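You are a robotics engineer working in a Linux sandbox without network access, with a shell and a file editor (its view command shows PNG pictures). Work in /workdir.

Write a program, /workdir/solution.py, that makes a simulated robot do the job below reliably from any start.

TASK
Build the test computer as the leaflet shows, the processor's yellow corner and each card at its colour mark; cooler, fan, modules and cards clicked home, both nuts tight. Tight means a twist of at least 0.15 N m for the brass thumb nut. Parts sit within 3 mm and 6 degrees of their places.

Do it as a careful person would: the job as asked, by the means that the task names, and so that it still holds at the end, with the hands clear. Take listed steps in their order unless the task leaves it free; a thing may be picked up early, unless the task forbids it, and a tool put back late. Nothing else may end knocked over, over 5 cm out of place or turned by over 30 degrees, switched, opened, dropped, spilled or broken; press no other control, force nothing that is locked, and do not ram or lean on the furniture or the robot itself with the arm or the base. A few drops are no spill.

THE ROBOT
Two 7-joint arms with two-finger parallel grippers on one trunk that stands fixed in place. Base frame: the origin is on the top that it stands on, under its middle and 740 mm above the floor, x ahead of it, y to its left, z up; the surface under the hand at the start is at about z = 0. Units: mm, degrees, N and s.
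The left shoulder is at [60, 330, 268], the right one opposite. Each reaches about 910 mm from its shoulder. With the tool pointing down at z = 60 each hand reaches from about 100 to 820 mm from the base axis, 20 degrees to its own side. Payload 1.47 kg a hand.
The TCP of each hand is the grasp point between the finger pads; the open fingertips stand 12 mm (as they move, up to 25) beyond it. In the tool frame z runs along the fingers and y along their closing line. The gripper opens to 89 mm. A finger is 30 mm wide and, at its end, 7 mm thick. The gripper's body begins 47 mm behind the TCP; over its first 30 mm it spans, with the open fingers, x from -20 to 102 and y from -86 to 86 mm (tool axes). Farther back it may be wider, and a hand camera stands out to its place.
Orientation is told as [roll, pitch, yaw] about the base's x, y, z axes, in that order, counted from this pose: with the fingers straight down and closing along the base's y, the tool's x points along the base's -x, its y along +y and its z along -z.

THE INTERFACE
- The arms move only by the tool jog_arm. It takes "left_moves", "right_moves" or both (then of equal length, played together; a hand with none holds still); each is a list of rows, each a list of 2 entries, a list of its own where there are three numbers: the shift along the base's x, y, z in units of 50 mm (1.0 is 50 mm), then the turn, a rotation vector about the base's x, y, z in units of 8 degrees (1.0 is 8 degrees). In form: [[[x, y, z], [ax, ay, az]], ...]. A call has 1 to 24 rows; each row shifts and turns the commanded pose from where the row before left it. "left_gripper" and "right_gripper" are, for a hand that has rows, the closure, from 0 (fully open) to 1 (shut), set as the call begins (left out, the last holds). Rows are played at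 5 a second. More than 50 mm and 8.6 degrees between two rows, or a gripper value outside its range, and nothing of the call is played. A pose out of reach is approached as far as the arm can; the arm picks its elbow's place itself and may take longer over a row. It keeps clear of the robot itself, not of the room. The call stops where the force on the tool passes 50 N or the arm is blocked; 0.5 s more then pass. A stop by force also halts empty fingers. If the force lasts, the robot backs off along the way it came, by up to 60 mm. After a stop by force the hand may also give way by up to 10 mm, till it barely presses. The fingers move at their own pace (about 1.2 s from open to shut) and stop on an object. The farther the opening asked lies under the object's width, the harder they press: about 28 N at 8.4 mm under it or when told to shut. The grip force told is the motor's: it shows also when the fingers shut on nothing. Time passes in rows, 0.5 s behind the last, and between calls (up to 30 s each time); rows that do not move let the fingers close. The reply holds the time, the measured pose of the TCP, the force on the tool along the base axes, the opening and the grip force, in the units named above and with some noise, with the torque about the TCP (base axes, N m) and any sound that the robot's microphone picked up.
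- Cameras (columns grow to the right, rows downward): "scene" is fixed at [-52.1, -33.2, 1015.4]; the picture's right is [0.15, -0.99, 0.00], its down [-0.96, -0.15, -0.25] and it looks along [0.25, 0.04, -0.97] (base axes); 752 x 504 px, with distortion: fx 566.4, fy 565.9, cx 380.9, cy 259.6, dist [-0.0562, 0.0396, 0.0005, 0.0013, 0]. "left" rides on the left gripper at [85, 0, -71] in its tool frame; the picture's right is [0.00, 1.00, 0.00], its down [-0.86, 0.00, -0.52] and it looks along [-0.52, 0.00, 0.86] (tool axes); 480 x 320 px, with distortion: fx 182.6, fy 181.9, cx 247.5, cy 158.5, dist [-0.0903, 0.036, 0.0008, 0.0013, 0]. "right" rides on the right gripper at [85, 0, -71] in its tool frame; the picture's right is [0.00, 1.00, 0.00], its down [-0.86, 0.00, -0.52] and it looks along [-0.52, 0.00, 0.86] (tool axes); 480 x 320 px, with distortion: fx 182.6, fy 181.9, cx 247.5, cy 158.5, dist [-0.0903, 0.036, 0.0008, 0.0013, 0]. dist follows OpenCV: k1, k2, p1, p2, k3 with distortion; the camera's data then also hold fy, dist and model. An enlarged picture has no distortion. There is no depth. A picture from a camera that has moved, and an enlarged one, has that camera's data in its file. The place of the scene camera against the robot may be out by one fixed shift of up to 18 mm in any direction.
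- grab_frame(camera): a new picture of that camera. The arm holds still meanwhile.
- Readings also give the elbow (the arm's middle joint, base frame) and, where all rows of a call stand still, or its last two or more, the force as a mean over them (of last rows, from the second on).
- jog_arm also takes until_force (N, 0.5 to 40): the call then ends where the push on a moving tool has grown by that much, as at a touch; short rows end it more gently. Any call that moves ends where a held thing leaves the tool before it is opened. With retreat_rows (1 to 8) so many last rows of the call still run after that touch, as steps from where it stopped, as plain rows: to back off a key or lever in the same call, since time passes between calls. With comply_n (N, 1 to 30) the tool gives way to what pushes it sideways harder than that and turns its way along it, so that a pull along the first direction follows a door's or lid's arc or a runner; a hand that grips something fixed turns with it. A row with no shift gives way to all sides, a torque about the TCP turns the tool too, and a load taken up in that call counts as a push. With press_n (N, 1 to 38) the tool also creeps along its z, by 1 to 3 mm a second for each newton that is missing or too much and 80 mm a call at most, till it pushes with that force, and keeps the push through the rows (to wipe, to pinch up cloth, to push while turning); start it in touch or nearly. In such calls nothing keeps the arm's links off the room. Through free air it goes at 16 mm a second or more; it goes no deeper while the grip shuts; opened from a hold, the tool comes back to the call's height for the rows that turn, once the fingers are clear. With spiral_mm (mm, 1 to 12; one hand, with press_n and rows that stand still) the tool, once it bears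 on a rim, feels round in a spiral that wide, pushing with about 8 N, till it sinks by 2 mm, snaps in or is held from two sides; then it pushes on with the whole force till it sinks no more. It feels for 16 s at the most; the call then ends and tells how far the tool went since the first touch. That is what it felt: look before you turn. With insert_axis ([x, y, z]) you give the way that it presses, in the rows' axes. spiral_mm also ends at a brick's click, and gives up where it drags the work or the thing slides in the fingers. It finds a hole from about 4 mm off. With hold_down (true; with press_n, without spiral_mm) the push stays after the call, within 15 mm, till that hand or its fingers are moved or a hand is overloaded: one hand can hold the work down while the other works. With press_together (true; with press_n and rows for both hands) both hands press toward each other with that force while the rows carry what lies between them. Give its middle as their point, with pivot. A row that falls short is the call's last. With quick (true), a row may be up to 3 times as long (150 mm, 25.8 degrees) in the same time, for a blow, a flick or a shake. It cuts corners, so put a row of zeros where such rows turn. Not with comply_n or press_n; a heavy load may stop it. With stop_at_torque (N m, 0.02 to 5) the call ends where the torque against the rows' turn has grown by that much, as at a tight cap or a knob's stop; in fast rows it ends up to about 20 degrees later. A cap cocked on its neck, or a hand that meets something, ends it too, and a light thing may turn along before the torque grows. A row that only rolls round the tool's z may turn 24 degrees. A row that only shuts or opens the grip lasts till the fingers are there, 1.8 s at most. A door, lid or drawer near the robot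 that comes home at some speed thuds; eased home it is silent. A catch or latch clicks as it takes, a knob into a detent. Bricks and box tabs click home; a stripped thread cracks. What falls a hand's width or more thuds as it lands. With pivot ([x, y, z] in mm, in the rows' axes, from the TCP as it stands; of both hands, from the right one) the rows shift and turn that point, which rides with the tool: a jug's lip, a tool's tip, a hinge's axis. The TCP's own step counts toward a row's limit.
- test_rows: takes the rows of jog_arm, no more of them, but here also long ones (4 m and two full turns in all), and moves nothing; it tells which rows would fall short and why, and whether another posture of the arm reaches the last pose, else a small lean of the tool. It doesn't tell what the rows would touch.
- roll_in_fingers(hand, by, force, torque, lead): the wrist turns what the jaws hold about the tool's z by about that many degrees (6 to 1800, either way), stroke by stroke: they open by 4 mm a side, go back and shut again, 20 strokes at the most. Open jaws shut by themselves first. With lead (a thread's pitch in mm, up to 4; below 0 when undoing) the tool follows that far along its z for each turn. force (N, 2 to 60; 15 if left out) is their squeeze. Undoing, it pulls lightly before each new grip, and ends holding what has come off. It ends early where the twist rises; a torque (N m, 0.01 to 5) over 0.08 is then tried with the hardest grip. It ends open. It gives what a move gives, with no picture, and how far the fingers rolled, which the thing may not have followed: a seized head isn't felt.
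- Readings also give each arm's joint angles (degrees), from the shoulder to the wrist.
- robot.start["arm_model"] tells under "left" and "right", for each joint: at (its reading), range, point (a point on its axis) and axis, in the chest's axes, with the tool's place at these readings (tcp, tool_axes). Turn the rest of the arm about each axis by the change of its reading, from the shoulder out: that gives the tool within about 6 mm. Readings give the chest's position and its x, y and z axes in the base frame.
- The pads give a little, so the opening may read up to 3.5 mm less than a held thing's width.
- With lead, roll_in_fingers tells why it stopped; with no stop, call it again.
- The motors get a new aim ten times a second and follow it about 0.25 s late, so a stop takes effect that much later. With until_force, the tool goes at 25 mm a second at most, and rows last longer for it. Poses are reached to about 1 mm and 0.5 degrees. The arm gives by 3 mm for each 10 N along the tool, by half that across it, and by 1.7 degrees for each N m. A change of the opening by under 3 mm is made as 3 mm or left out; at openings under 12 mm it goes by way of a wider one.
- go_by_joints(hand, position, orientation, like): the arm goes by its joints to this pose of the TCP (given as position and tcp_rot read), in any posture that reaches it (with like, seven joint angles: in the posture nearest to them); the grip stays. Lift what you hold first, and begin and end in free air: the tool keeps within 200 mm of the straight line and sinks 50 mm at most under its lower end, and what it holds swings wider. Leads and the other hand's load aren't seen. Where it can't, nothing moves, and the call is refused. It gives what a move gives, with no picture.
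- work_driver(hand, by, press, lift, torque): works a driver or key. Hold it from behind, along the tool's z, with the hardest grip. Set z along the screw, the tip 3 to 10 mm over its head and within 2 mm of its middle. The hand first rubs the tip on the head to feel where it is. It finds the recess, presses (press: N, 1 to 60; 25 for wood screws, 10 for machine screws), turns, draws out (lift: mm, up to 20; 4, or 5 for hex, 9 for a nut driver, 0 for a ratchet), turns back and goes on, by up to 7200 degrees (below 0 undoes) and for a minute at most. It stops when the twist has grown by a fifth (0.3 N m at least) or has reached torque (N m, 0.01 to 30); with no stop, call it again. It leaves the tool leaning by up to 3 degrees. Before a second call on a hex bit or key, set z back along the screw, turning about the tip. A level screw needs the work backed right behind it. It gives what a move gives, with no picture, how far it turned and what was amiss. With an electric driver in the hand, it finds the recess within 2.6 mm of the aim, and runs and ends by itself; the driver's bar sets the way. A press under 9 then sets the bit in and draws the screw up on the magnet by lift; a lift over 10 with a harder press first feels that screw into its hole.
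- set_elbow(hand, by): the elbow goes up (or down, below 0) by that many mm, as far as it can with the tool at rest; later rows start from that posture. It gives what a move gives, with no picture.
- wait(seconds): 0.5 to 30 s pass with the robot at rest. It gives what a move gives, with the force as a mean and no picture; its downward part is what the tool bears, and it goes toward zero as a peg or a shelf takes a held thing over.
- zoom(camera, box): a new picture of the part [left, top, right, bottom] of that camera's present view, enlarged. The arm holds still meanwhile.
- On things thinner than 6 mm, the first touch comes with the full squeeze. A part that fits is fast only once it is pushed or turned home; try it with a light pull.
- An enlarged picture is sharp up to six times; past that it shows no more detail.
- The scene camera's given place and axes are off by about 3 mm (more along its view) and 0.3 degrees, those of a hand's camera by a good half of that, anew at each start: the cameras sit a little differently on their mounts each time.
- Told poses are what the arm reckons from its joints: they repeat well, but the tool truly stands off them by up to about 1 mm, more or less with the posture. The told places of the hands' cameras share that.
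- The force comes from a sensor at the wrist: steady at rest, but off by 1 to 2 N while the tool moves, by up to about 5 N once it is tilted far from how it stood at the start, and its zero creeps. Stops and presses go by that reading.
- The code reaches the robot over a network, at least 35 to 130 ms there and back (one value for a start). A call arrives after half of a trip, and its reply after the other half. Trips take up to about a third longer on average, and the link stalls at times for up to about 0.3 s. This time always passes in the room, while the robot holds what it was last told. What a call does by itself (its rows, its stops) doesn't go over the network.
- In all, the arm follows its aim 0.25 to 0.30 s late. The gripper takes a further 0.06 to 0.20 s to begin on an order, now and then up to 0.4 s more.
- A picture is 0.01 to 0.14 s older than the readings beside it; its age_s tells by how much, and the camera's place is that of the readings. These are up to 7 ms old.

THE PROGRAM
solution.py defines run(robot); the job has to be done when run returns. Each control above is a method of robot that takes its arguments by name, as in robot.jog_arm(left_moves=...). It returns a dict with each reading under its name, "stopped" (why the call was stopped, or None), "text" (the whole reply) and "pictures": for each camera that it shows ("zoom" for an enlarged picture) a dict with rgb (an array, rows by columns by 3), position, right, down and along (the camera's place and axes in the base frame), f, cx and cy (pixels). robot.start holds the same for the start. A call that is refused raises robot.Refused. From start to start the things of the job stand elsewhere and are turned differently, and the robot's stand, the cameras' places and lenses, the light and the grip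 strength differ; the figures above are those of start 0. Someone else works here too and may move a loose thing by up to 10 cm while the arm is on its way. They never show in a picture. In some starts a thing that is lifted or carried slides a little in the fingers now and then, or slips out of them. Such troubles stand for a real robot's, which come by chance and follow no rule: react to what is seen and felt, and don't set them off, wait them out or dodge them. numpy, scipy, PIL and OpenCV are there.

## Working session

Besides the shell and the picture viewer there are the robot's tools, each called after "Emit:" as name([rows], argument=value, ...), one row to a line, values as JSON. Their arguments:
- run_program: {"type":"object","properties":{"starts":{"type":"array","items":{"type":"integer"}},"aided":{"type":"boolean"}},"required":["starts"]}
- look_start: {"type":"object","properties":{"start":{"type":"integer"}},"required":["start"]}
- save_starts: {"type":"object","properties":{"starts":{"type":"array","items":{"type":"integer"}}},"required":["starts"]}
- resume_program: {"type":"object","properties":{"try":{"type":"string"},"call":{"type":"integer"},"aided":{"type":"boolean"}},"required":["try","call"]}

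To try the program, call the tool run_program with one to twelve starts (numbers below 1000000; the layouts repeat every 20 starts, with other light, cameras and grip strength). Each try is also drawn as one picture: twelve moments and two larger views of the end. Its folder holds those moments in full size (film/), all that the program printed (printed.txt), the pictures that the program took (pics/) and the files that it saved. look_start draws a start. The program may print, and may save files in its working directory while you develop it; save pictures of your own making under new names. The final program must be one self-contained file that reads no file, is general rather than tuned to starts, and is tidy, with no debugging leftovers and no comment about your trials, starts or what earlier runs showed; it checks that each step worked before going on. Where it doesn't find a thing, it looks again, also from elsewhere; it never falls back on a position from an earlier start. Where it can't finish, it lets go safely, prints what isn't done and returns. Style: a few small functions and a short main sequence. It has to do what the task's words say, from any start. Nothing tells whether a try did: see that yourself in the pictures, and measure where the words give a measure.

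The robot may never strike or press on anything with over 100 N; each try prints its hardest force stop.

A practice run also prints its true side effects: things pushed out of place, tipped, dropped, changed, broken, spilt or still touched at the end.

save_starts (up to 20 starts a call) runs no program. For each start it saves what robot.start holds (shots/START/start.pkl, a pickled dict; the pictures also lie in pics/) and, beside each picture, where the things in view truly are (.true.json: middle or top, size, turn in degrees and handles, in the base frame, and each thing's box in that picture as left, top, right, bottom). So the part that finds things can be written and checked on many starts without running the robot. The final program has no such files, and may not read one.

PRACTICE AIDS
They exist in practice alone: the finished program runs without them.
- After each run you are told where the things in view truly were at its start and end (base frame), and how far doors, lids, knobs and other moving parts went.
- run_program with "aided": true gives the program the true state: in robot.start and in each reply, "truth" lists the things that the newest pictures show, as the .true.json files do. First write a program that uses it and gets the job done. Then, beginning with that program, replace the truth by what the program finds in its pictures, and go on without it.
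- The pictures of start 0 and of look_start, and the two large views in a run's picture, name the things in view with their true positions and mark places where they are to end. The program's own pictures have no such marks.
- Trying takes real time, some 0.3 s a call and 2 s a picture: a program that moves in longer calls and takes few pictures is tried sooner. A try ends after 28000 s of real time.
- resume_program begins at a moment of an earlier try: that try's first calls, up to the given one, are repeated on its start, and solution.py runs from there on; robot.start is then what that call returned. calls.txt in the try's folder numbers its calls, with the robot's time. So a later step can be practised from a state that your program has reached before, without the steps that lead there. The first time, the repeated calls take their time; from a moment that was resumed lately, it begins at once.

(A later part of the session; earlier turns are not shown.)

```bash
cd /workdir && wc -l src/* && cat src/a_geometry.py src/b_shapes.py
```

```text
   114 src/a_geometry.py
   164 src/b_shapes.py
   140 src/c_arm.py
   221 src/d_vision.py
   264 src/e_motion.py
   179 src/f_room.py
   325 src/g_finding.py
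   290 src/h_taking.py
   201 src/i_fitting.py
    73 src/j_main.py
  1971 total
"""Builds the test computer in the leaflet's order. Lengths are in mm, angles in degrees."""
import itertools
from collections import namedtuple
from dataclasses import dataclass
from functools import cache
from operator import itemgetter

import cv2
import numpy as np
from scipy.linalg import eigh
from scipy.ndimage import gaussian_filter, gaussian_filter1d
from scipy.spatial.transform import Rotation


class Trouble(Exception):
    """A step did not work."""


# ---------------------------------------------------------------- geometry

def frame(place=(0, 0, 0), turn=(0, 0, 0)):
    """A 4x4 pose from a position and a rotation vector."""
    pose = np.eye(4)
    pose[:3, :3] = Rotation.from_rotvec(np.array(turn, float), degrees=True).as_matrix()
    pose[:3, 3] = place
    return pose


def upright(x, y, z, yaw=0):
    return frame((x, y, z), (0, 0, yaw))


def raised(pose, height):
    return frame((0, 0, height)) @ pose


def backed(tool, distance):
    """The tool drawn back, as nearly upward as the plane of its pads allows."""
    return frame(distance * unit(UP - tool[2, 1] * tool[:3, 1])) @ tool


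def apply(pose, points):
    return np.asarray(points, float) @ pose[:3, :3].T + pose[:3, 3]


def turn_between(start, end):
    return Rotation.from_matrix(end[:3, :3] @ start[:3, :3].T).as_rotvec(degrees=True)


def yaw_of(pose):
    return np.degrees(np.arctan2(pose[1, 0], pose[0, 0]))


def tilt_of(pose):
    return np.degrees(np.arccos(np.clip(pose[2, 2], -1, 1)))


def alike(first, second):
    return np.linalg.norm((first - second)[:3, 3]) < 12 and np.linalg.norm(turn_between(first, second)) < 25


def unit(vectors):
    return vectors / np.maximum(np.linalg.norm(vectors, axis=-1, keepdims=True), 1e-9)


def box(x, y, z):
    """A box from its three spans, as a row of middle and half sizes."""
    spans = np.array([x, y, z], float)
    return np.r_[spans.mean(1), np.abs(spans[:, 1] - spans[:, 0]) / 2]


def skin(boxes, step):
    """Points spread over the faces of boxes."""
    points = []
    for row in boxes:
        axes = [np.linspace(-1, 1, int(np.ceil(2 * half / step)) + 1) for half in row[3:]]
        grid = np.stack(np.meshgrid(*axes), -1).reshape(-1, 3)
        points.append(row[:3] + row[3:] * grid[np.abs(grid).max(1) == 1])
    return np.concatenate(points)


def distance_to(solids, points):
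    """Signed distance from each point to the nearest of solids, a list of (pose, boxes)."""
    nearest = np.full(points.shape[:-1], 1e3)
    for pose, boxes in solids:
        out = np.abs(apply(inv(pose), points)[..., None, :] - boxes[:, :3]) - boxes[:, 3:]
        distance = np.linalg.norm(np.maximum(out, 0), axis=-1) + np.minimum(out.max(-1), 0)
        nearest = np.minimum(nearest, distance.min(-1))
    return nearest


def near(solids, point, reach):
    """Those boxes of the solids that come within reach of the point."""
    kept = [(pose, boxes[(np.abs(apply(inv(pose), point) - boxes[:, :3]) - boxes[:, 3:]).max(1) < reach])
            for pose, boxes in solids]
    return [solid for solid in kept if len(solid[1])]


def hidden_by(solids, eye, points):
    """Which points the solids hide from an eye."""
    hidden = np.zeros(len(points), bool)
    for pose, boxes in solids:
        origin = apply(inv(pose), eye) - boxes[:, :3]
        ray = (points - eye) @ pose[:3, :3]
        ray = np.where(np.abs(ray) < 1e-9, 1e-9, ray)[:, None]
        half = np.maximum(boxes[:, 3:] - 0.3, 0.05)
        ends = np.stack([(-half - origin) / ray, (half - origin) / ray])
        enter, leave = ends.min(0).max(-1), ends.max(0).min(-1)
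        hidden |= ((enter < leave) & (enter < 1) & (enter > 0)).any(1)
    return hidden


inv, by_worth, random = np.linalg.inv, itemgetter(0), np.random.default_rng(0)
UP, DOWN = np.array([0., 0, 1]), frame(turn=(0, 180, 0))    # a direction, and the tool's pose as it points down


# ---------------------------------------------------------------- shapes

NO_FACE = np.zeros(3)


def edge(start, end, faces=(UP, NO_FACE), sign=0, pitch=3):
    """Samples of an edge: point, direction, the faces to its left and right, and +1 if the left one is brighter.

    An edge counts where just one of its two faces is turned to the camera, so one with a single face is a marking.
    """
    start, end = np.array(start, float), np.array(end, float)
    count = max(round(np.linalg.norm(end - start) / pitch), 2)
    return np.array([[*point, *unit(end - start), *faces[0], *faces[1], sign]
                     for point in np.linspace(start, end, count + 2)[1:-1]])


def rectangle(x, y, half_x, half_y):
    return np.array([(-1, -1), (1, -1), (1, 1), (-1, 1)]) * (half_x, half_y) + (x, y)


def circle(x, y, radius, sides=12):
    angles = np.arange(sides) * 2 * np.pi / sides
    return np.c_[np.cos(angles), np.sin(angles)] * radius * (1 + 4.4 / sides ** 2) + (x, y)


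def marking(corners, z, sign, pitch=3):
    """The border of a flat patch that is brighter (+1) or darker (-1) than what is round it."""
    return np.concatenate([edge((*a, z), (*b, z), sign=sign, pitch=pitch)
                           for a, b in zip(corners, np.roll(corners, -1, 0))])


def brows(corners, z, pitch=3):
    """The edges where the top of an upright prism meets its visible, darker sides."""
    return np.concatenate([edge((*a, z), (*b, z), (np.cross(unit(np.r_[b - a, 0]), UP), NO_FACE), 1, pitch)
                           for a, b in zip(corners, np.roll(corners, -1, 0))])


def outline(corners, low, high, sign=0, pitch=3, foot=True, top=True):
    """The silhouette of an upright prism: that of its top, and that of its sides and foot."""
    following = np.roll(corners, -1, 0)
    sides = np.cross(unit(np.c_[following - corners, np.zeros(len(corners))]), UP)
    edges = []
    for k, (a, b) in enumerate(zip(corners, following)):
        if top:
            edges.append(edge((*a, high), (*b, high), (UP, sides[k]), sign, pitch))
        if foot:
            edges.append(edge((*a, low), (*b, low), (sides[k], -UP), sign, pitch))
            edges.append(edge((*a, low), (*a, high), (sides[k - 1], sides[k]), sign, pitch))
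    return np.concatenate(edges)


def turned(edges, pose):
    return np.c_[apply(pose, edges[:, :3]), (edges[:, 3:12].reshape(-1, 3) @ pose[:3, :3].T).reshape(-1, 9), edges[:, 12]]


def underside(corners, z, sign=0, pitch=3):
    """A marking that shows from below."""
    return turned(marking(corners[::-1] * (1, -1), -z, sign, pitch), frame(turn=(180, 0, 0)))


def block(x, y, half_x, half_y, low, high):
    return box((x - half_x, x + half_x), (y - half_y, y + half_y), (low, high))


class Shape:
    def __init__(self, boxes, edges):
        self.boxes, self.edges = np.array(boxes), np.concatenate(edges)
        self.skin = skin(self.boxes, 8)
        self.hull = np.r_[self.skin, self.edges[:, :3]]
        self.middle = (self.skin.min(0) + self.skin.max(0)) / 2
        self.radius = np.linalg.norm(self.skin - self.middle, axis=1).max()
        self.span = max(self.radius, 33)    # a closer picture shows more than the shape knows of


SOCKET, REGULATOR_SLOT = (55.8, 25.25), (121.95, 25.25)
MEMORY_SLOTS = (69.85, -61.9), (69.85, -85.95)
CARD_SLOTS = (-95.4, 15.25), (-54.72, 15.25), (-14.05, 15.25)
CARD_SEATS = [(x, 20.75, 90.5) for x, _ in CARD_SLOTS]
POSTS = (20.3, 25.25), (91.3, 25.25)
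STUDS = (-120.6, 90.7), (23.5, 90.7)
MARKS = [rectangle(x, -39.85, 11.15, 8.13) for x, _ in CARD_SLOTS]

CHASSIS = Shape(
    [block(0, 0, 142, 105, 0, 8), block(0, -10, 138, 90, 8, 15), block(*SOCKET, 22.9, 22.9, 15, 24),
     block(*REGULATOR_SLOT, 4.3, 33.7, 15, 24.2), block(-48.5, 91.2, 79.4, 6.9, 90, 96.7)]
    + [block(*slot, 55.75, 4.2, 15, 23.1) for slot in MEMORY_SLOTS]
    + [block(x, 15.25, 4.65, 44, 15, 29) for x in np.linspace(-95.4, -14.05, 5)]
    + [block(*post, 5.5, 5.5, 15, 28.2) for post in POSTS]
    + [block(*np.add(SOCKET, 24.7 * side), *26.5 - 24.7 * abs(side), 15, 27) for side in np.r_[np.eye(2), -np.eye(2)]]
    + [block(*stud, half, half, 8, top) for stud in STUDS for half, top in ((7, 98.5), (2.2, 118))],
    [marking(mark, 14.92, 1, 4) for mark in MARKS]
    + [marking(rectangle(-45.3, -91.8, 22.1, 3.6), 14.92, 1, 5),
       marking(np.array([(19.8, -10.7), (36.2, -10.7), (19.8, 5.7)]), 14.92, 1),
       marking(rectangle(*SOCKET, 18.05, 18.05), 24, -1, 4),
       outline(rectangle(-92.5, -69.9, 13.45, 13.45), 15, 16.3, 0, 6, False),
       outline(rectangle(0, -10, 138, 90), 8, 15, 0, 12, False), outline(rectangle(0, 0, 142, 105), 0, 7.7, 0, 12),
       outline(rectangle(*REGULATOR_SLOT, 4.3, 33.7), 15, 24.25, 0, 4, False),
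       outline(rectangle(-48.5, 91.2, 79.4, 6.9), 90, 96.7, 0, 6, False)]
    + [outline(rectangle(*slot, 55.75, 4.17), 15, 23.1, 0, 5, False) for slot in MEMORY_SLOTS]
    + [outline(rectangle(*slot, 4.65, 44.05), 15, 29, 1, 5, False) for slot in CARD_SLOTS])
STUD = Shape([block(0, 0, 2, 2, -20, 0)],
             [outline(circle(0, 0, 2.95), -11, -2, 0, 1.5, top=False), marking(circle(0, 0, 2, 10), 0, 0)])


def tray(depth, rests):
    """A holder with its back wall and its rests, each given by middle, half sizes and height."""
    rests = [(0, depth - 2.7, 95, 1.7, 28)] + rests
    return Shape([block(0, 0, 95, depth, 0, 10)] + [block(*rest[:4], 10, rest[4]) for rest in rests],
                 [outline(rectangle(0, 0, 95, depth), 0, 10, 0, 6), outline(rectangle(*rests[0][:4]), 10, 28, 0, 8, False)]
                 + [brows(rectangle(*rest[:4]), rest[4], 5) for rest in rests])


CHIP_HOLDER = tray(110, [(-60, -10, 17, 17, 20), (-45, 62, 22, 22, 21), (12, -10, 15, 15, 14), (70, 58, 3.9, 34, 17.5),
                         (-35, -66, 55.5, 3.9, 16), (-35, -98, 55.5, 3.9, 16)])
CARD_HOLDER = tray(100, [(x, -14, 4.8, 44.4, 21.6) for x in (-75, -30, 15)] + [(70, y, 13, 4, 19) for y in (-48, 42)])

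PROCESSOR = Shape(
    [block(0, 0, 22.5, 22.5, 0, 2.6), block(0, 0, 13.7, 13.7, 2.6, 4.6)],
    [outline(np.array([(-22.5, -15.6), (-15.6, -22.5), (22.5, -22.5), (22.5, 22.5), (-22.5, 22.5)]), 0, 2.6, 0, 3, False),
     underside(rectangle(0, 0, 22.5, 22.5), 0),
     marking(rectangle(0, 0, 13.7, 13.7), 4.6, 1, 2.5), edge((-6.4, -22.5, 2.6), (-22.5, -6.4, 2.6), sign=1, pitch=1.5)])
COOLER = Shape(
    [block(0, 0, 25.8, 26, 0, 5), block(0, 0, 40.5, 5.75, 0, 3.4)] + [block(x, 0, 0.78, 26, 5, 30) for x in range(-25, 26, 5)]
    + [block(x, 0, 2.4, 2.4, -9, 7.6) for x in (-35.5, 35.5)]
    + [block(*pin, 1, 1, 30, 37) for pin in rectangle(0, 0, 20, 20)],
    [edge((x + 0.78 * k, -26 * k, 30), (x + 0.78 * k, 26 * k, 30), sign=1, pitch=12)
     for x in range(-25, 26, 5) for k in (-1, 1)]
    + [outline(rectangle(0, 0, 25.8, 26), 0, 30, 0, 4), outline(rectangle(0, 0, 40.5, 5.75), 0, 3.4, 0, 2)]
    + [outline(circle(x, 0, 3.5, 8), 3.4, 7.6, 0, 3, False) for x in (-35.5, 35.5)])
FAN = Shape(
    [block(0, 0, 25, 25, 0, 12)],
    [outline(np.array([(-22, -25), (22, -25), (25, -22), (25, 22), (22, 25), (-22, 25), (-25, 22), (-25, -22)]),
             0.9, 12, -1), marking(circle(0, 0, 9.55, 20), 12, 1)])


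def board(half, height, tongue, notch, foot, boxes, chips=(), bracket=()):
    """A circuit board that runs along y and hangs from its top edge, with a notched, gilt tongue between two y."""
    first, last = tongue
    corners = np.array([(half, 0), (-half, 0), (-half, -height), (first, -height), (first, -foot), (notch - 2, -foot),
                        (notch - 2, -height), (notch + 2, -height), (notch + 2, -foot), (last, -foot),
                        (last, -height), (half, -height)])
    gilt = [edge(*((y, -height - 0.2, 0.8 * side) for y in tongue[::-side]), (side * UP, NO_FACE), 1, 2) for side in (-1, 1)]
    flat = np.concatenate([outline(corners, -0.8, 0.8, 0, 2), *gilt, *(marking(chip, 1.8, 0, 4) for chip in chips),
                           *(underside(chip, -1.8, 0, 4) for chip in chips)])
    return Shape([block(0, 0, 0.8, half, -height, 0), box((-0.8, 0.8), tongue, (-foot, -height)), *boxes],
                 [turned(flat, frame(turn=np.full(3, 120 / 3 ** 0.5))), *bracket])


REGULATOR = board(33, 36.4, (-30, 30), 14.5, 42, [block(-5, 0, 4.2, 30, -33, -17)])
MEMORY = board(54, 25, (-52, 52), 0, 31, [block(0, 0, 1.8, 50, -22.6, -10.6)],
               chips=[rectangle(y, -16.6, 4.8, 6) for y in np.linspace(-44.8, 44.8, 8)])
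CARD = board(60, 62, (-45.5, 34), 13.7, 70,
             [block(5, 0, 4, 58, -60, -20), block(6.7, 60.7, 9, 0.5, -62, 6.5), block(6.7, 66.3, 9, 6, 5.5, 6.5)],
             bracket=[marking(rectangle(6.7, 66.3, 9, 6), 6.5, 0, 2),
                      outline(rectangle(6.7, 60.7, 9, 0.5), -62, 5, top=False)])
BAR = Shape(
    [block(0, 0, 81, 7, 0, 8)],
    [outline(rectangle(0, 0, 81, 7), 0, 8, 0, 4)] + [marking(circle(x, 0, 3.75, 10), 8, 0) for x in (-72, 72)])
NUT = Shape(
    [block(0, 0, 10.4, 6, 5, 15), block(0, 0, 6, 10.4, 5, 15), block(0, 0, 4.9, 4.9, 0, 5)],
    [outline(circle(0, 0, 11.7, 24), 5.6, 14.6), outline(circle(0, 0, 7), 0, 4, top=False),
     marking(circle(0, 0, 3.25), 15, -1), underside(circle(0, 0, 3.25), 0, -1), underside(circle(0, 0, 7), 0)])
```

```bash
cd /workdir && cat src/c_arm.py src/d_vision.py
```

```text
# ---------------------------------------------------------------- the robot's shape and reach

def fingertip(gap):
    """How far the fingertips stand beyond the TCP at this opening."""
    return np.sqrt(55 ** 2 - (gap / 2 - 9) ** 2) - 29.8


def hand_boxes(gap):
    tip, boxes = fingertip(gap), []
    for side in (-1, 1):
        for half_x, inner, outer, low, high in ((16, 0, 7, 0, 41), (9, 7, 14, 9, 50), (16, 0, 22, 41, 72),
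                                                (7, 22, 36, 52, 85), (7, 36, 50, 61, 95)):
            boxes.append(box((-half_x, half_x), side * (gap / 2 + np.array([inner, outer])), (tip - low, tip - high)))
    return np.array(boxes + [box((-27, 27), (-52, 52), (-47, -150)), box((-52, -27), (-18, 18), (-78, -130)),
                             box((70, 106), (-14, 14), (-62, -100)), box((27, 70), (-7, 7), (-90, -125))])


@cache
def hand_skin(gap, step=200):
    return skin(hand_boxes(gap), step)


def lowest(tool, gap):
    return apply(tool, hand_skin(round(gap)))[:, 2].min()


def finger_edges(side, gap=88.8):
    """The silhouette of an open finger as the hand's own camera sees it."""
    pad, tip = side * gap / 2, fingertip(gap)
    lines = (((16, pad + 7.4 * side, tip - 4), (16, pad + 7.4 * side, tip - 17)),
             ((15, pad + 3 * side, tip - 1), (15, pad + 6 * side, tip - 1)),
             ((-10, pad, tip - 1.6), (10, pad, tip - 1.6)), ((-14, pad, tip - 22), (-14, pad, tip - 6)))
    return np.concatenate([edge(*line, ((1, 0, 0), NO_FACE), side, 1) for line in lines])


FINGERS = Shape([block(0, 0, 1, 1, -1, 1)], [finger_edges(-1), finger_edges(1)])
# The back of a finger that holds a board, as it is seen from the tool's +y or -y.
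FINGER_BACKS = Shape([block(0, 0, 1, 1, -1, 1)], [
    edge((x0, 7.8 * side, z0), (x1, 7.8 * side, z1), ((0, side, 0), NO_FACE), 0, 1) for side in (-1, 1)
    for x0, z0, x1, z1 in ((-16, -12, -16, 21), (-12, 25.3, 12, 25.3), (16, 21, 16, -12))])


def rod(link, start, end, radius, count=2):
    return [(link, *point, radius) for point in np.linspace(start, end, count)]


# Balls (link, x, y, z, radius) that fill the right arm as it points straight up; the left is its mirror image.
ARM_BALLS = np.array(
    rod(0, (0, 0, 40), (0, 0, 200), 50, 4) + rod(0, (0, -5, 268), (0, 20, 268), 52)
    + rod(1, (0, 80, 268), (0, 70, 370), 55) + rod(1, (0, 30, 410), (0, 0, 470), 50)
    + rod(2, (10, 0, 510), (52, 0, 561), 50) + rod(3, (52, -70, 561), (-15, -70, 575), 56)
    + rod(3, (-25, -45, 640), (-25, 0, 730), 52, 3) + rod(4, (-25, 20, 810), (-25, 55, 900), 42)
    + rod(5, (-25, 0, 903), (-101, 0, 903), 46) + rod(5, (-101, 0, 950), (-101, 0, 1000), 44)
    + rod(6, (-101, -22, 1060), (-101, 22, 1060), 40) + rod(6, (-189, 0, 1069), (-150, 0, 1042), 22)
    + rod(6, (-101, -45, 1105), (-101, 45, 1105), 28, 3) + rod(6, (-101, -15, 1155), (-101, 15, 1155), 22))
POLE_BALLS = np.array(rod(0, (2, 0, 120), (-70, 0, 450), 20, 12) + rod(0, (-70, 0, 480), (-120, 0, 900), 45, 8))
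STAND = (np.eye(4), np.array([box((-112, 75), (-27, 27), (82, 106)), block(0, 0, 42, 42, 0, 82),
                              block(0, 0, 62, 35, 0, 10)]))
COLUMNS = [(upright(60, y, 0, yaw), np.array([block(0, 0, 60, 25, 0, 12), block(0, 0, 48, 20, 0, 300)]))
           for y in (-330, 330) for yaw in (0, 45, 90, 135)]


def ball_gaps(first, first_radii, second, second_radii):
    apart = np.linalg.norm(first[..., :, None, :] - second[..., None, :, :], axis=-1)
    return (apart - first_radii[:, None] - second_radii).min((-1, -2))


class Chain:
    """The kinematics of one arm, for many postures at once."""

    def __init__(self, start, side):
        model = start['arm_model'][side]
        self.mirror = 1 if side == 'right' else -1
        self.rest, self.limits = np.array(model['at']), np.array(model['range'])
        self.axes = unit(np.array(model['axis']))
        self.points = np.array(model['point']) + start['chest position']
        self.tcp = frame(np.array(model['tcp']) + start['chest position'])
        self.tcp[:3, :3] = np.array(model['tool_axes']).T
        self.owner, self.radii = ARM_BALLS[:, 0].astype(int), ARM_BALLS[:, 4]
        straight = ARM_BALLS[:, 1:4] * (1, self.mirror, 1) + (*self.points[0, :2], 0)
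        back = inv(self.links(np.zeros((1, 7)))[0])
        self.centres = np.array([(*apply(back[link], point), 1) for link, point in zip(self.owner, straight)])

    def links(self, joints):
        turns = (joints - self.rest)[..., None] * self.axes
        spins = Rotation.from_rotvec(turns.reshape(-1, 3), degrees=True).as_matrix().reshape(-1, 7, 3, 3)
        links = np.tile(np.eye(4), (len(joints), 7, 1, 1))
        links[..., :3, :3] = spins
        links[..., :3, 3] = self.points - np.einsum('nkij,kj->nki', spins, self.points)
        for k in range(1, 7):
            links[:, k] = links[:, k - 1] @ links[:, k]
        return links

    def tools(self, joints):
        return self.links(joints)[:, 6] @ self.tcp

    def balls(self, joints):
        return np.einsum('nkij,kj->nki', self.links(joints)[:, self.owner, :3], self.centres)

    def solve(self, goal, joints, rounds=30):
        """Takes each posture the shortest way to the goal; tells which got there."""
        joints = joints.copy()
        for _ in range(rounds):
            links = self.links(joints)
            tools = links[:, 6] @ self.tcp
            turn = Rotation.from_matrix(goal[:3, :3] @ tools[:, :3, :3].transpose(0, 2, 1)).as_rotvec()
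            error = np.c_[(goal[:3, 3] - tools[:, :3, 3]) / 300, turn]
            axes = np.einsum('nkij,kj->nki', links[..., :3, :3], self.axes)
            points = np.einsum('nkij,kj->nki', links[..., :3, :3], self.points) + links[..., :3, 3]
            slopes = np.concatenate([np.cross(axes, tools[:, None, :3, 3] - points) / 300, axes], -1)
            square = slopes.transpose(0, 2, 1) @ slopes + 3e-4 * np.eye(6)
            step = np.degrees(slopes @ np.linalg.solve(square, error[..., None]))[..., 0]
            joints += step * 25 / np.maximum(np.abs(step).max(1, keepdims=True), 25)
        return joints, np.abs(error).max(1) < 2e-3

    def postures(self, goal):
        """Elbow-up postures at the goal."""
        out = goal[:2, 3] - self.points[0, :2]
        bearing = np.degrees(np.arctan2(out[1], out[0]))
        seeds = []
        for swivel, lean in itertools.product(range(-75, 76, 15), (-30, 20)):
            spin = self.mirror * (bearing - yaw_of(goal @ DOWN))
            seeds.append([self.mirror * bearing - swivel, lean, swivel, 120, 0, 65, spin % 360 - 180])
        joints, reached = self.solve(goal, np.array(seeds, float))
        joints[:, 4::2] = (joints[:, 4::2] + 180) % 360 - 180
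        return joints[reached & (np.abs(joints[:, 2]) < 100) & (joints[:, 5] > 15)]

    def slack(self, joints):
        """Degrees left before any joint's end."""
        return np.minimum(joints - self.limits[:, 0], self.limits[:, 1] - joints).min(1)

    def own_clearance(self, balls):
        """How far the arm keeps from itself and from the camera's pole."""
        low, high, hand = self.owner <= 1, self.owner >= 4, self.owner == 6
        middle = (self.owner == 2) | (self.owner == 3)
        return np.min([ball_gaps(balls[:, high], self.radii[high], balls[:, low], self.radii[low]),
                       ball_gaps(balls[:, hand], self.radii[hand], balls[:, middle], self.radii[middle]),
                       ball_gaps(balls, self.radii, POLE_BALLS[:, 1:4], POLE_BALLS[:, 4])], 0)


# ---------------------------------------------------------------- seeing

def facing(edges, sight):
    """For edges seen along these lines: whether the left face shows, and whether the edge stands out."""
    along, left, right = ((edges[:, k:k + 3] * sight).sum(1) for k in (3, 6, 9))
    grazed = (np.abs(along) > 0.97) | (right == 0) & (left < 0.2)
    return left > 1e-6, ((left > 1e-6) != (right > 1e-6)) & ~grazed


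class View:
    """An enlarged picture with its camera, and the hand that hides part of it."""

    def __init__(self, picture, camera, hand, grey=128):
        self.rgb, self.grey = picture['rgb'].astype(np.float32), grey
        self.f, self.centre = picture['f'], np.array([picture['cx'], picture['cy']])
        self.camera, self.eye, self.hand = camera, camera[:3, 3], hand

    def move(self, change):
        self.camera = change @ self.camera
        self.eye = self.camera[:3, 3]

    def project(self, points):
        local = (points - self.eye) @ self.camera[:3, :3]
        return local[..., :2] / np.maximum(local[..., 2:], 1) * self.f + self.centre

    def ground(self, spots, height):
        """Where the rays through these spots of the picture come down to this height."""
        rays = (spots - self.centre) / self.f @ self.camera[:3, :2].T + self.camera[:3, 2]
        return self.eye + rays * (height - self.eye[2]) / np.minimum(rays[..., 2:], -0.01)

    def cover(self, solids, margin):
        """A mask of the solids in the picture, grown by so many pixels."""
        mask = np.zeros(self.rgb.shape[:2], np.uint8)
        for pose, boxes in solids:
            for row in boxes:
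                corners = apply(pose, skin([row], 1e4))
                if ((corners - self.eye) @ self.camera[:3, 2]).min() > 20:
                    cv2.fillConvexPoly(mask, cv2.convexHull(np.rint(self.project(corners)).astype(np.int32)), 1)
        grow = cv2.dilate if margin > 0 else cv2.erode
        return grow(mask, np.ones((3, 3)), iterations=abs(margin)) > 0

    def colours(self, points):
        u, v = np.rint(self.project(points)).astype(int).clip(0, np.array(self.rgb.shape[1::-1]) - 1).T
        return self.rgb[v, u]

    def shows(self, points, solids):
        spots = self.project(points)
        shown = ((spots > 3) & (spots < np.array(self.rgb.shape[1::-1]) - 4)).all(1)
        shown[shown] = ~hidden_by(solids + self.hand, self.eye, points[shown])
        return shown

    def edges(self, shape, pose, solids):
        """The shape's edges that show here: their points, their normals in the picture, and their signs."""
        points = apply(pose, shape.edges[:, :3])
        sight = unit(apply(inv(pose), self.eye) - shape.edges[:, :3])
        left, keep = facing(shape.edges, sight)
        keep[keep] = self.shows(points[keep], solids + [(pose, shape.boxes)])
        rows, points = shape.edges[keep], points[keep]
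        along = unit(self.project(points + rows[:, 3:6] @ pose[:3, :3].T * 0.1) - self.project(points))
        return rows[:, :3], along[:, ::-1] * (1, -1), rows[:, 12] * np.where(left[keep], 1, -1)

    def nearest_edges(self, spots, normals, signs, reach):
        """For each spot, how far along its normal the picture has a matching edge, and whether it has one."""
        steps = np.arange(-np.ceil(reach) - 3, np.ceil(reach) + 3.1, 0.5)
        sideways = normals[:, None, None, ::-1] * (1, -1) * np.arange(-2, 3)[:, None]
        grid = (spots[:, None, None] + normals[:, None, None] * steps[:, None, None] + sideways).astype(np.float32)
        strips = cv2.remap(self.rgb, grid.reshape(len(spots), -1, 2), None, cv2.INTER_LINEAR,
                           borderMode=cv2.BORDER_REPLICATE).reshape(*grid.shape[:3], 3)
        slopes = 2 * gaussian_filter1d(strips, 1.5, axis=1, order=1)
        slope = slopes.mean(2)
        strength = np.linalg.norm(slope, axis=2) * (slope.sum(2) * signs[:, None] >= 0)
        ragged = np.linalg.norm(slopes.std(2), axis=2)
        peaks = (strength >= np.roll(strength, 1, 1)) & (strength > np.roll(strength, -1, 1))
        peaks &= (np.abs(steps) <= reach + 0.25) & (strength > FAINT) & (strength > 2 * ragged)
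        best = (peaks * np.sqrt(strength) * np.exp(-(steps / reach) ** 2)).argmax(1).clip(1, len(steps) - 2)
        rows = np.arange(len(spots))
        before, at, after = (strength[rows, best + k] for k in (-1, 0, 1))
        return steps[best] + 0.25 * (before - after) / np.minimum(before - 2 * at + after, -1e-6), peaks[rows, best]


FAINT = 3.0
SURE = 0.4    # the share of a thing's edges that must show where it is taken to be
Match = namedtuple('Match', 'pose share least')    # least: the share among those that run in the worst direction
TURNS = np.concatenate([(Rotation.from_euler('z', yaw, degrees=True) * Rotation.create_group('O')).as_matrix()
                        for yaw in range(0, 90, 9)] + [Rotation.random(2500, random_state=0).as_matrix()])


def edge_maps(rgb):
    """Four layers that tell, whatever the contrast, which way the picture's edges run and which side is brighter."""
    smooth = cv2.GaussianBlur(rgb, (0, 0), 0.7)
    gx, gy = cv2.Sobel(smooth, -1, 1, 0) / 8, cv2.Sobel(smooth, -1, 0, 1) / 8
    xx, xy, yy = (gx * gx).sum(2), (gx * gy).sum(2), (gy * gy).sum(2)
    scale = 2 * cv2.GaussianBlur(xx + yy, (0, 0), 1.6) + FAINT ** 2
    root = np.sqrt(3 * scale)
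    return np.dstack([(xx - yy) / scale, 2 * xy / scale, gx.sum(2) / root, gy.sum(2) / root])


def edge_weights(normals, signs):
    """What each of those layers should hold at edges with these normals."""
    x, y = normals.T
    return np.c_[np.c_[x * x - y * y, 2 * x * y] * (signs == 0)[:, None], normals * signs[:, None]].astype(np.float32)


def placed(poses, points):
    return points @ poses[:, :3, :3].transpose(0, 2, 1) + poses[:, None, :3, 3]


class Guess:
    """A pose and how far it may be out: shifts along and turns about the axes of a pivot."""

    def __init__(self, pose, pivot, doubt):
        self.pose, self.pivot, self.doubt = pose, pivot, np.array(doubt, float)

    def changed(self, changes):
        moves = np.tile(np.eye(4), (len(changes), 1, 1))
        moves[:, :3, :3] = Rotation.from_rotvec(changes[:, 3:], degrees=True).as_matrix()
        moves[:, :3, 3] = changes[:, :3]
        return self.pivot @ moves @ (inv(self.pivot) @ self.pose)


def search(shape, views, guess, solids):
    """The change of the guess that lays the shape's edges best on the pictures' edges."""
    doubt, cues = guess.doubt, []
    for view in views:
        points, normals, signs = view.edges(shape, guess.pose, solids)
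        some = random.permutation(len(points))[:160]
        pixels = view.f / np.linalg.norm(apply(guess.pose, shape.middle) - view.eye)
        cues.append((view, edge_maps(view.rgb), points[some], edge_weights(normals, signs)[some], pixels))
    leaders, count = np.zeros((1, 6)), max(sum(len(cue[2]) for cue in cues), 1)
    for spread in (1, 0.45, 0.2, 0.1, 0.05):
        changes = np.r_[leaders, random.choice(leaders, 2500) + random.normal(size=(2500, 6)) * doubt * spread]
        poses, scores = guess.changed(changes), np.zeros(len(changes))
        for view, maps, points, weights, pixels in cues:
            blur = max(0.5, 0.2 * spread * doubt[:3].max() * pixels)
            u, v = np.rint(view.project(placed(poses, points))).astype(int).T
            layers = cv2.GaussianBlur(maps, (0, 0), blur)[v.clip(0, len(maps) - 1), u.clip(0, maps.shape[1] - 1)]
            scores += np.einsum('pnk,pk->n', layers, weights) * np.hypot(1, blur / 1.3) / count
        order = np.argsort(0.008 * ((changes / doubt) ** 2).sum(1) - scores)
        leaders = changes[order[:round(10 + 50 * spread)]]
    return leaders[0]


def polish(shape, views, guess, solids, change):
    """Draws the shape's edges onto the nearest ones in the pictures; tells what it found."""
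    stiffness = guess.doubt ** -2
    for reach in (3, 2, 1.5, 1.5):
        poses = guess.changed(change + np.r_[np.zeros((1, 6)), 0.01 * np.eye(6)])
        slopes, misses, seen = np.zeros((0, 6)), np.zeros(0), np.zeros(0, bool)
        for view in views:
            points, normals, signs = view.edges(shape, poses[0], solids)
            if len(points):
                spots = view.project(placed(poses, points))
                miss, found = view.nearest_edges(spots[0], normals, signs, reach)
                slopes = np.r_[slopes, ((spots[1:] - spots[0]) * normals).sum(2).T / 0.01]
                misses, seen = np.r_[misses, miss], np.r_[seen, found]
        step = np.zeros(6)
        for _ in range(5):
            weighted = slopes.T * seen / (1 + ((misses - slopes @ step) / (0.3 * reach)) ** 2) / (1 + len(seen) / 40)
            step = np.linalg.solve(weighted @ slopes + np.diag(stiffness), weighted @ misses - stiffness * change)
        change = change + step
    seen &= np.abs(misses - slopes @ step) < 1
    shifts = slopes[:, :2]
    least = eigh(shifts[seen].T @ shifts[seen], shifts.T @ shifts + 10 * np.eye(2), eigvals_only=True)[0]
    return Match(guess.changed(change[None])[0], seen.sum() / max(len(seen), 25), least)


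def fit(shape, views, guess, solids):
    starts = np.zeros(6), search(shape, views, guess, solids)
    return max((polish(shape, views, guess, solids, start) for start in starts), key=lambda match: match.share)


def contrast(view, shape, pose):
    """How little the colours within the shape's outline have in common with those round it, from 0 to 1."""
    logs = np.log(view.rgb + 30)
    colours = np.dstack([logs.mean(2) * 0.75 - 3.4, np.diff(logs)])
    hull = cv2.convexHull(np.rint(view.project(apply(pose, shape.hull))).astype(np.int32))
    outside = cv2.fillConvexPoly(np.ones(logs.shape[:2], np.uint8), hull, 0)
    away = cv2.distanceTransform(outside, cv2.DIST_L2, 3)
    regions = view.cover([(pose, shape.boxes)], -1), (away > 1.5) & (away < 2.5 + 0.1 * np.sqrt((outside == 0).sum()))
    counts = [np.histogramdd(colours[region], 24, [(-0.9, 0.9)] * 3)[0] / max(region.sum(), 1) for region in regions]
    return 1 - np.minimum(*(gaussian_filter(count, 0.6) for count in counts)).sum()


def coarse_maps(view, blur):
    """The directions of the picture's edges, at a scale of so many pixels, with little regard to soft shadows."""
    logs = 180 * np.log(view.rgb + 30)
    maps = sum(edge_maps(cv2.GaussianBlur(picture, (0, 0), blur / 3) - 0.7 * cv2.GaussianBlur(picture, (0, 0), 3 * blur))
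               for picture in (view.rgb, logs - logs.mean(2, keepdims=True)))
    return cv2.GaussianBlur(maps[..., :2], (0, 0), 0.8 * blur)


def likely_poses(shape, view, place, reach, bed):
    """For standing, leaning, lying and overturned, the poses near the place and on the bed that suit the picture best."""
    pixels = view.f / np.linalg.norm(place - view.eye)
    blur = max(shape.radius * pixels / 16, 1)
    maps, steps = coarse_maps(view, blur), np.arange(-reach * pixels, reach * pixels, 1.5 * blur)
    shifts = np.stack(np.meshgrid(steps, steps), -1).reshape(-1, 2)
    edges, found = random.permutation(shape.edges)[:300], []
    for turn in TURNS:
        middle = view.ground(view.project(place), bed - ((shape.skin - shape.middle) @ turn[2]).min())
        rows = edges[facing(edges, unit((view.eye - middle) @ turn + shape.middle - edges[:, :3]))[1]]
        points = (rows[:, :3] - shape.middle) @ turn.T + middle
        spots = view.project(points)
        x, y = unit(view.project(points + rows[:, 3:6] @ turn.T * 0.1) - spots).T
        ways = np.c_[y * y - x * x, -2 * x * y]
        ways /= 1 + ways @ ways.mean(0, keepdims=True).T    # rare directions count for more
        layers = cv2.remap(maps, (spots + shifts[:, None]).astype(np.float32), None, cv2.INTER_NEAREST)
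        scores = layers.reshape(len(shifts), -1) @ ways.ravel() / np.sqrt((ways ** 2).sum() + 10)
        found.append((scores.max(), view.ground(view.project(middle) + shifts[scores.argmax()], middle[2]), turn))
    found.sort(key=by_worth, reverse=True)
    for low, high in itertools.pairwise((0, 5, 30, 75, 105, 175, 181)):
        taken = []
        for _, middle, turn in found:
            axes = turn[:, 2] if shape is NUT else turn
            if low <= tilt_of(turn) < high and len(taken) < 4 and all(np.abs(axes - old).max() > 0.3 for old in taken):
                taken.append(axes)
                pose = frame(middle - turn @ shape.middle)
                pose[:3, :3] = turn
                yield pose
```

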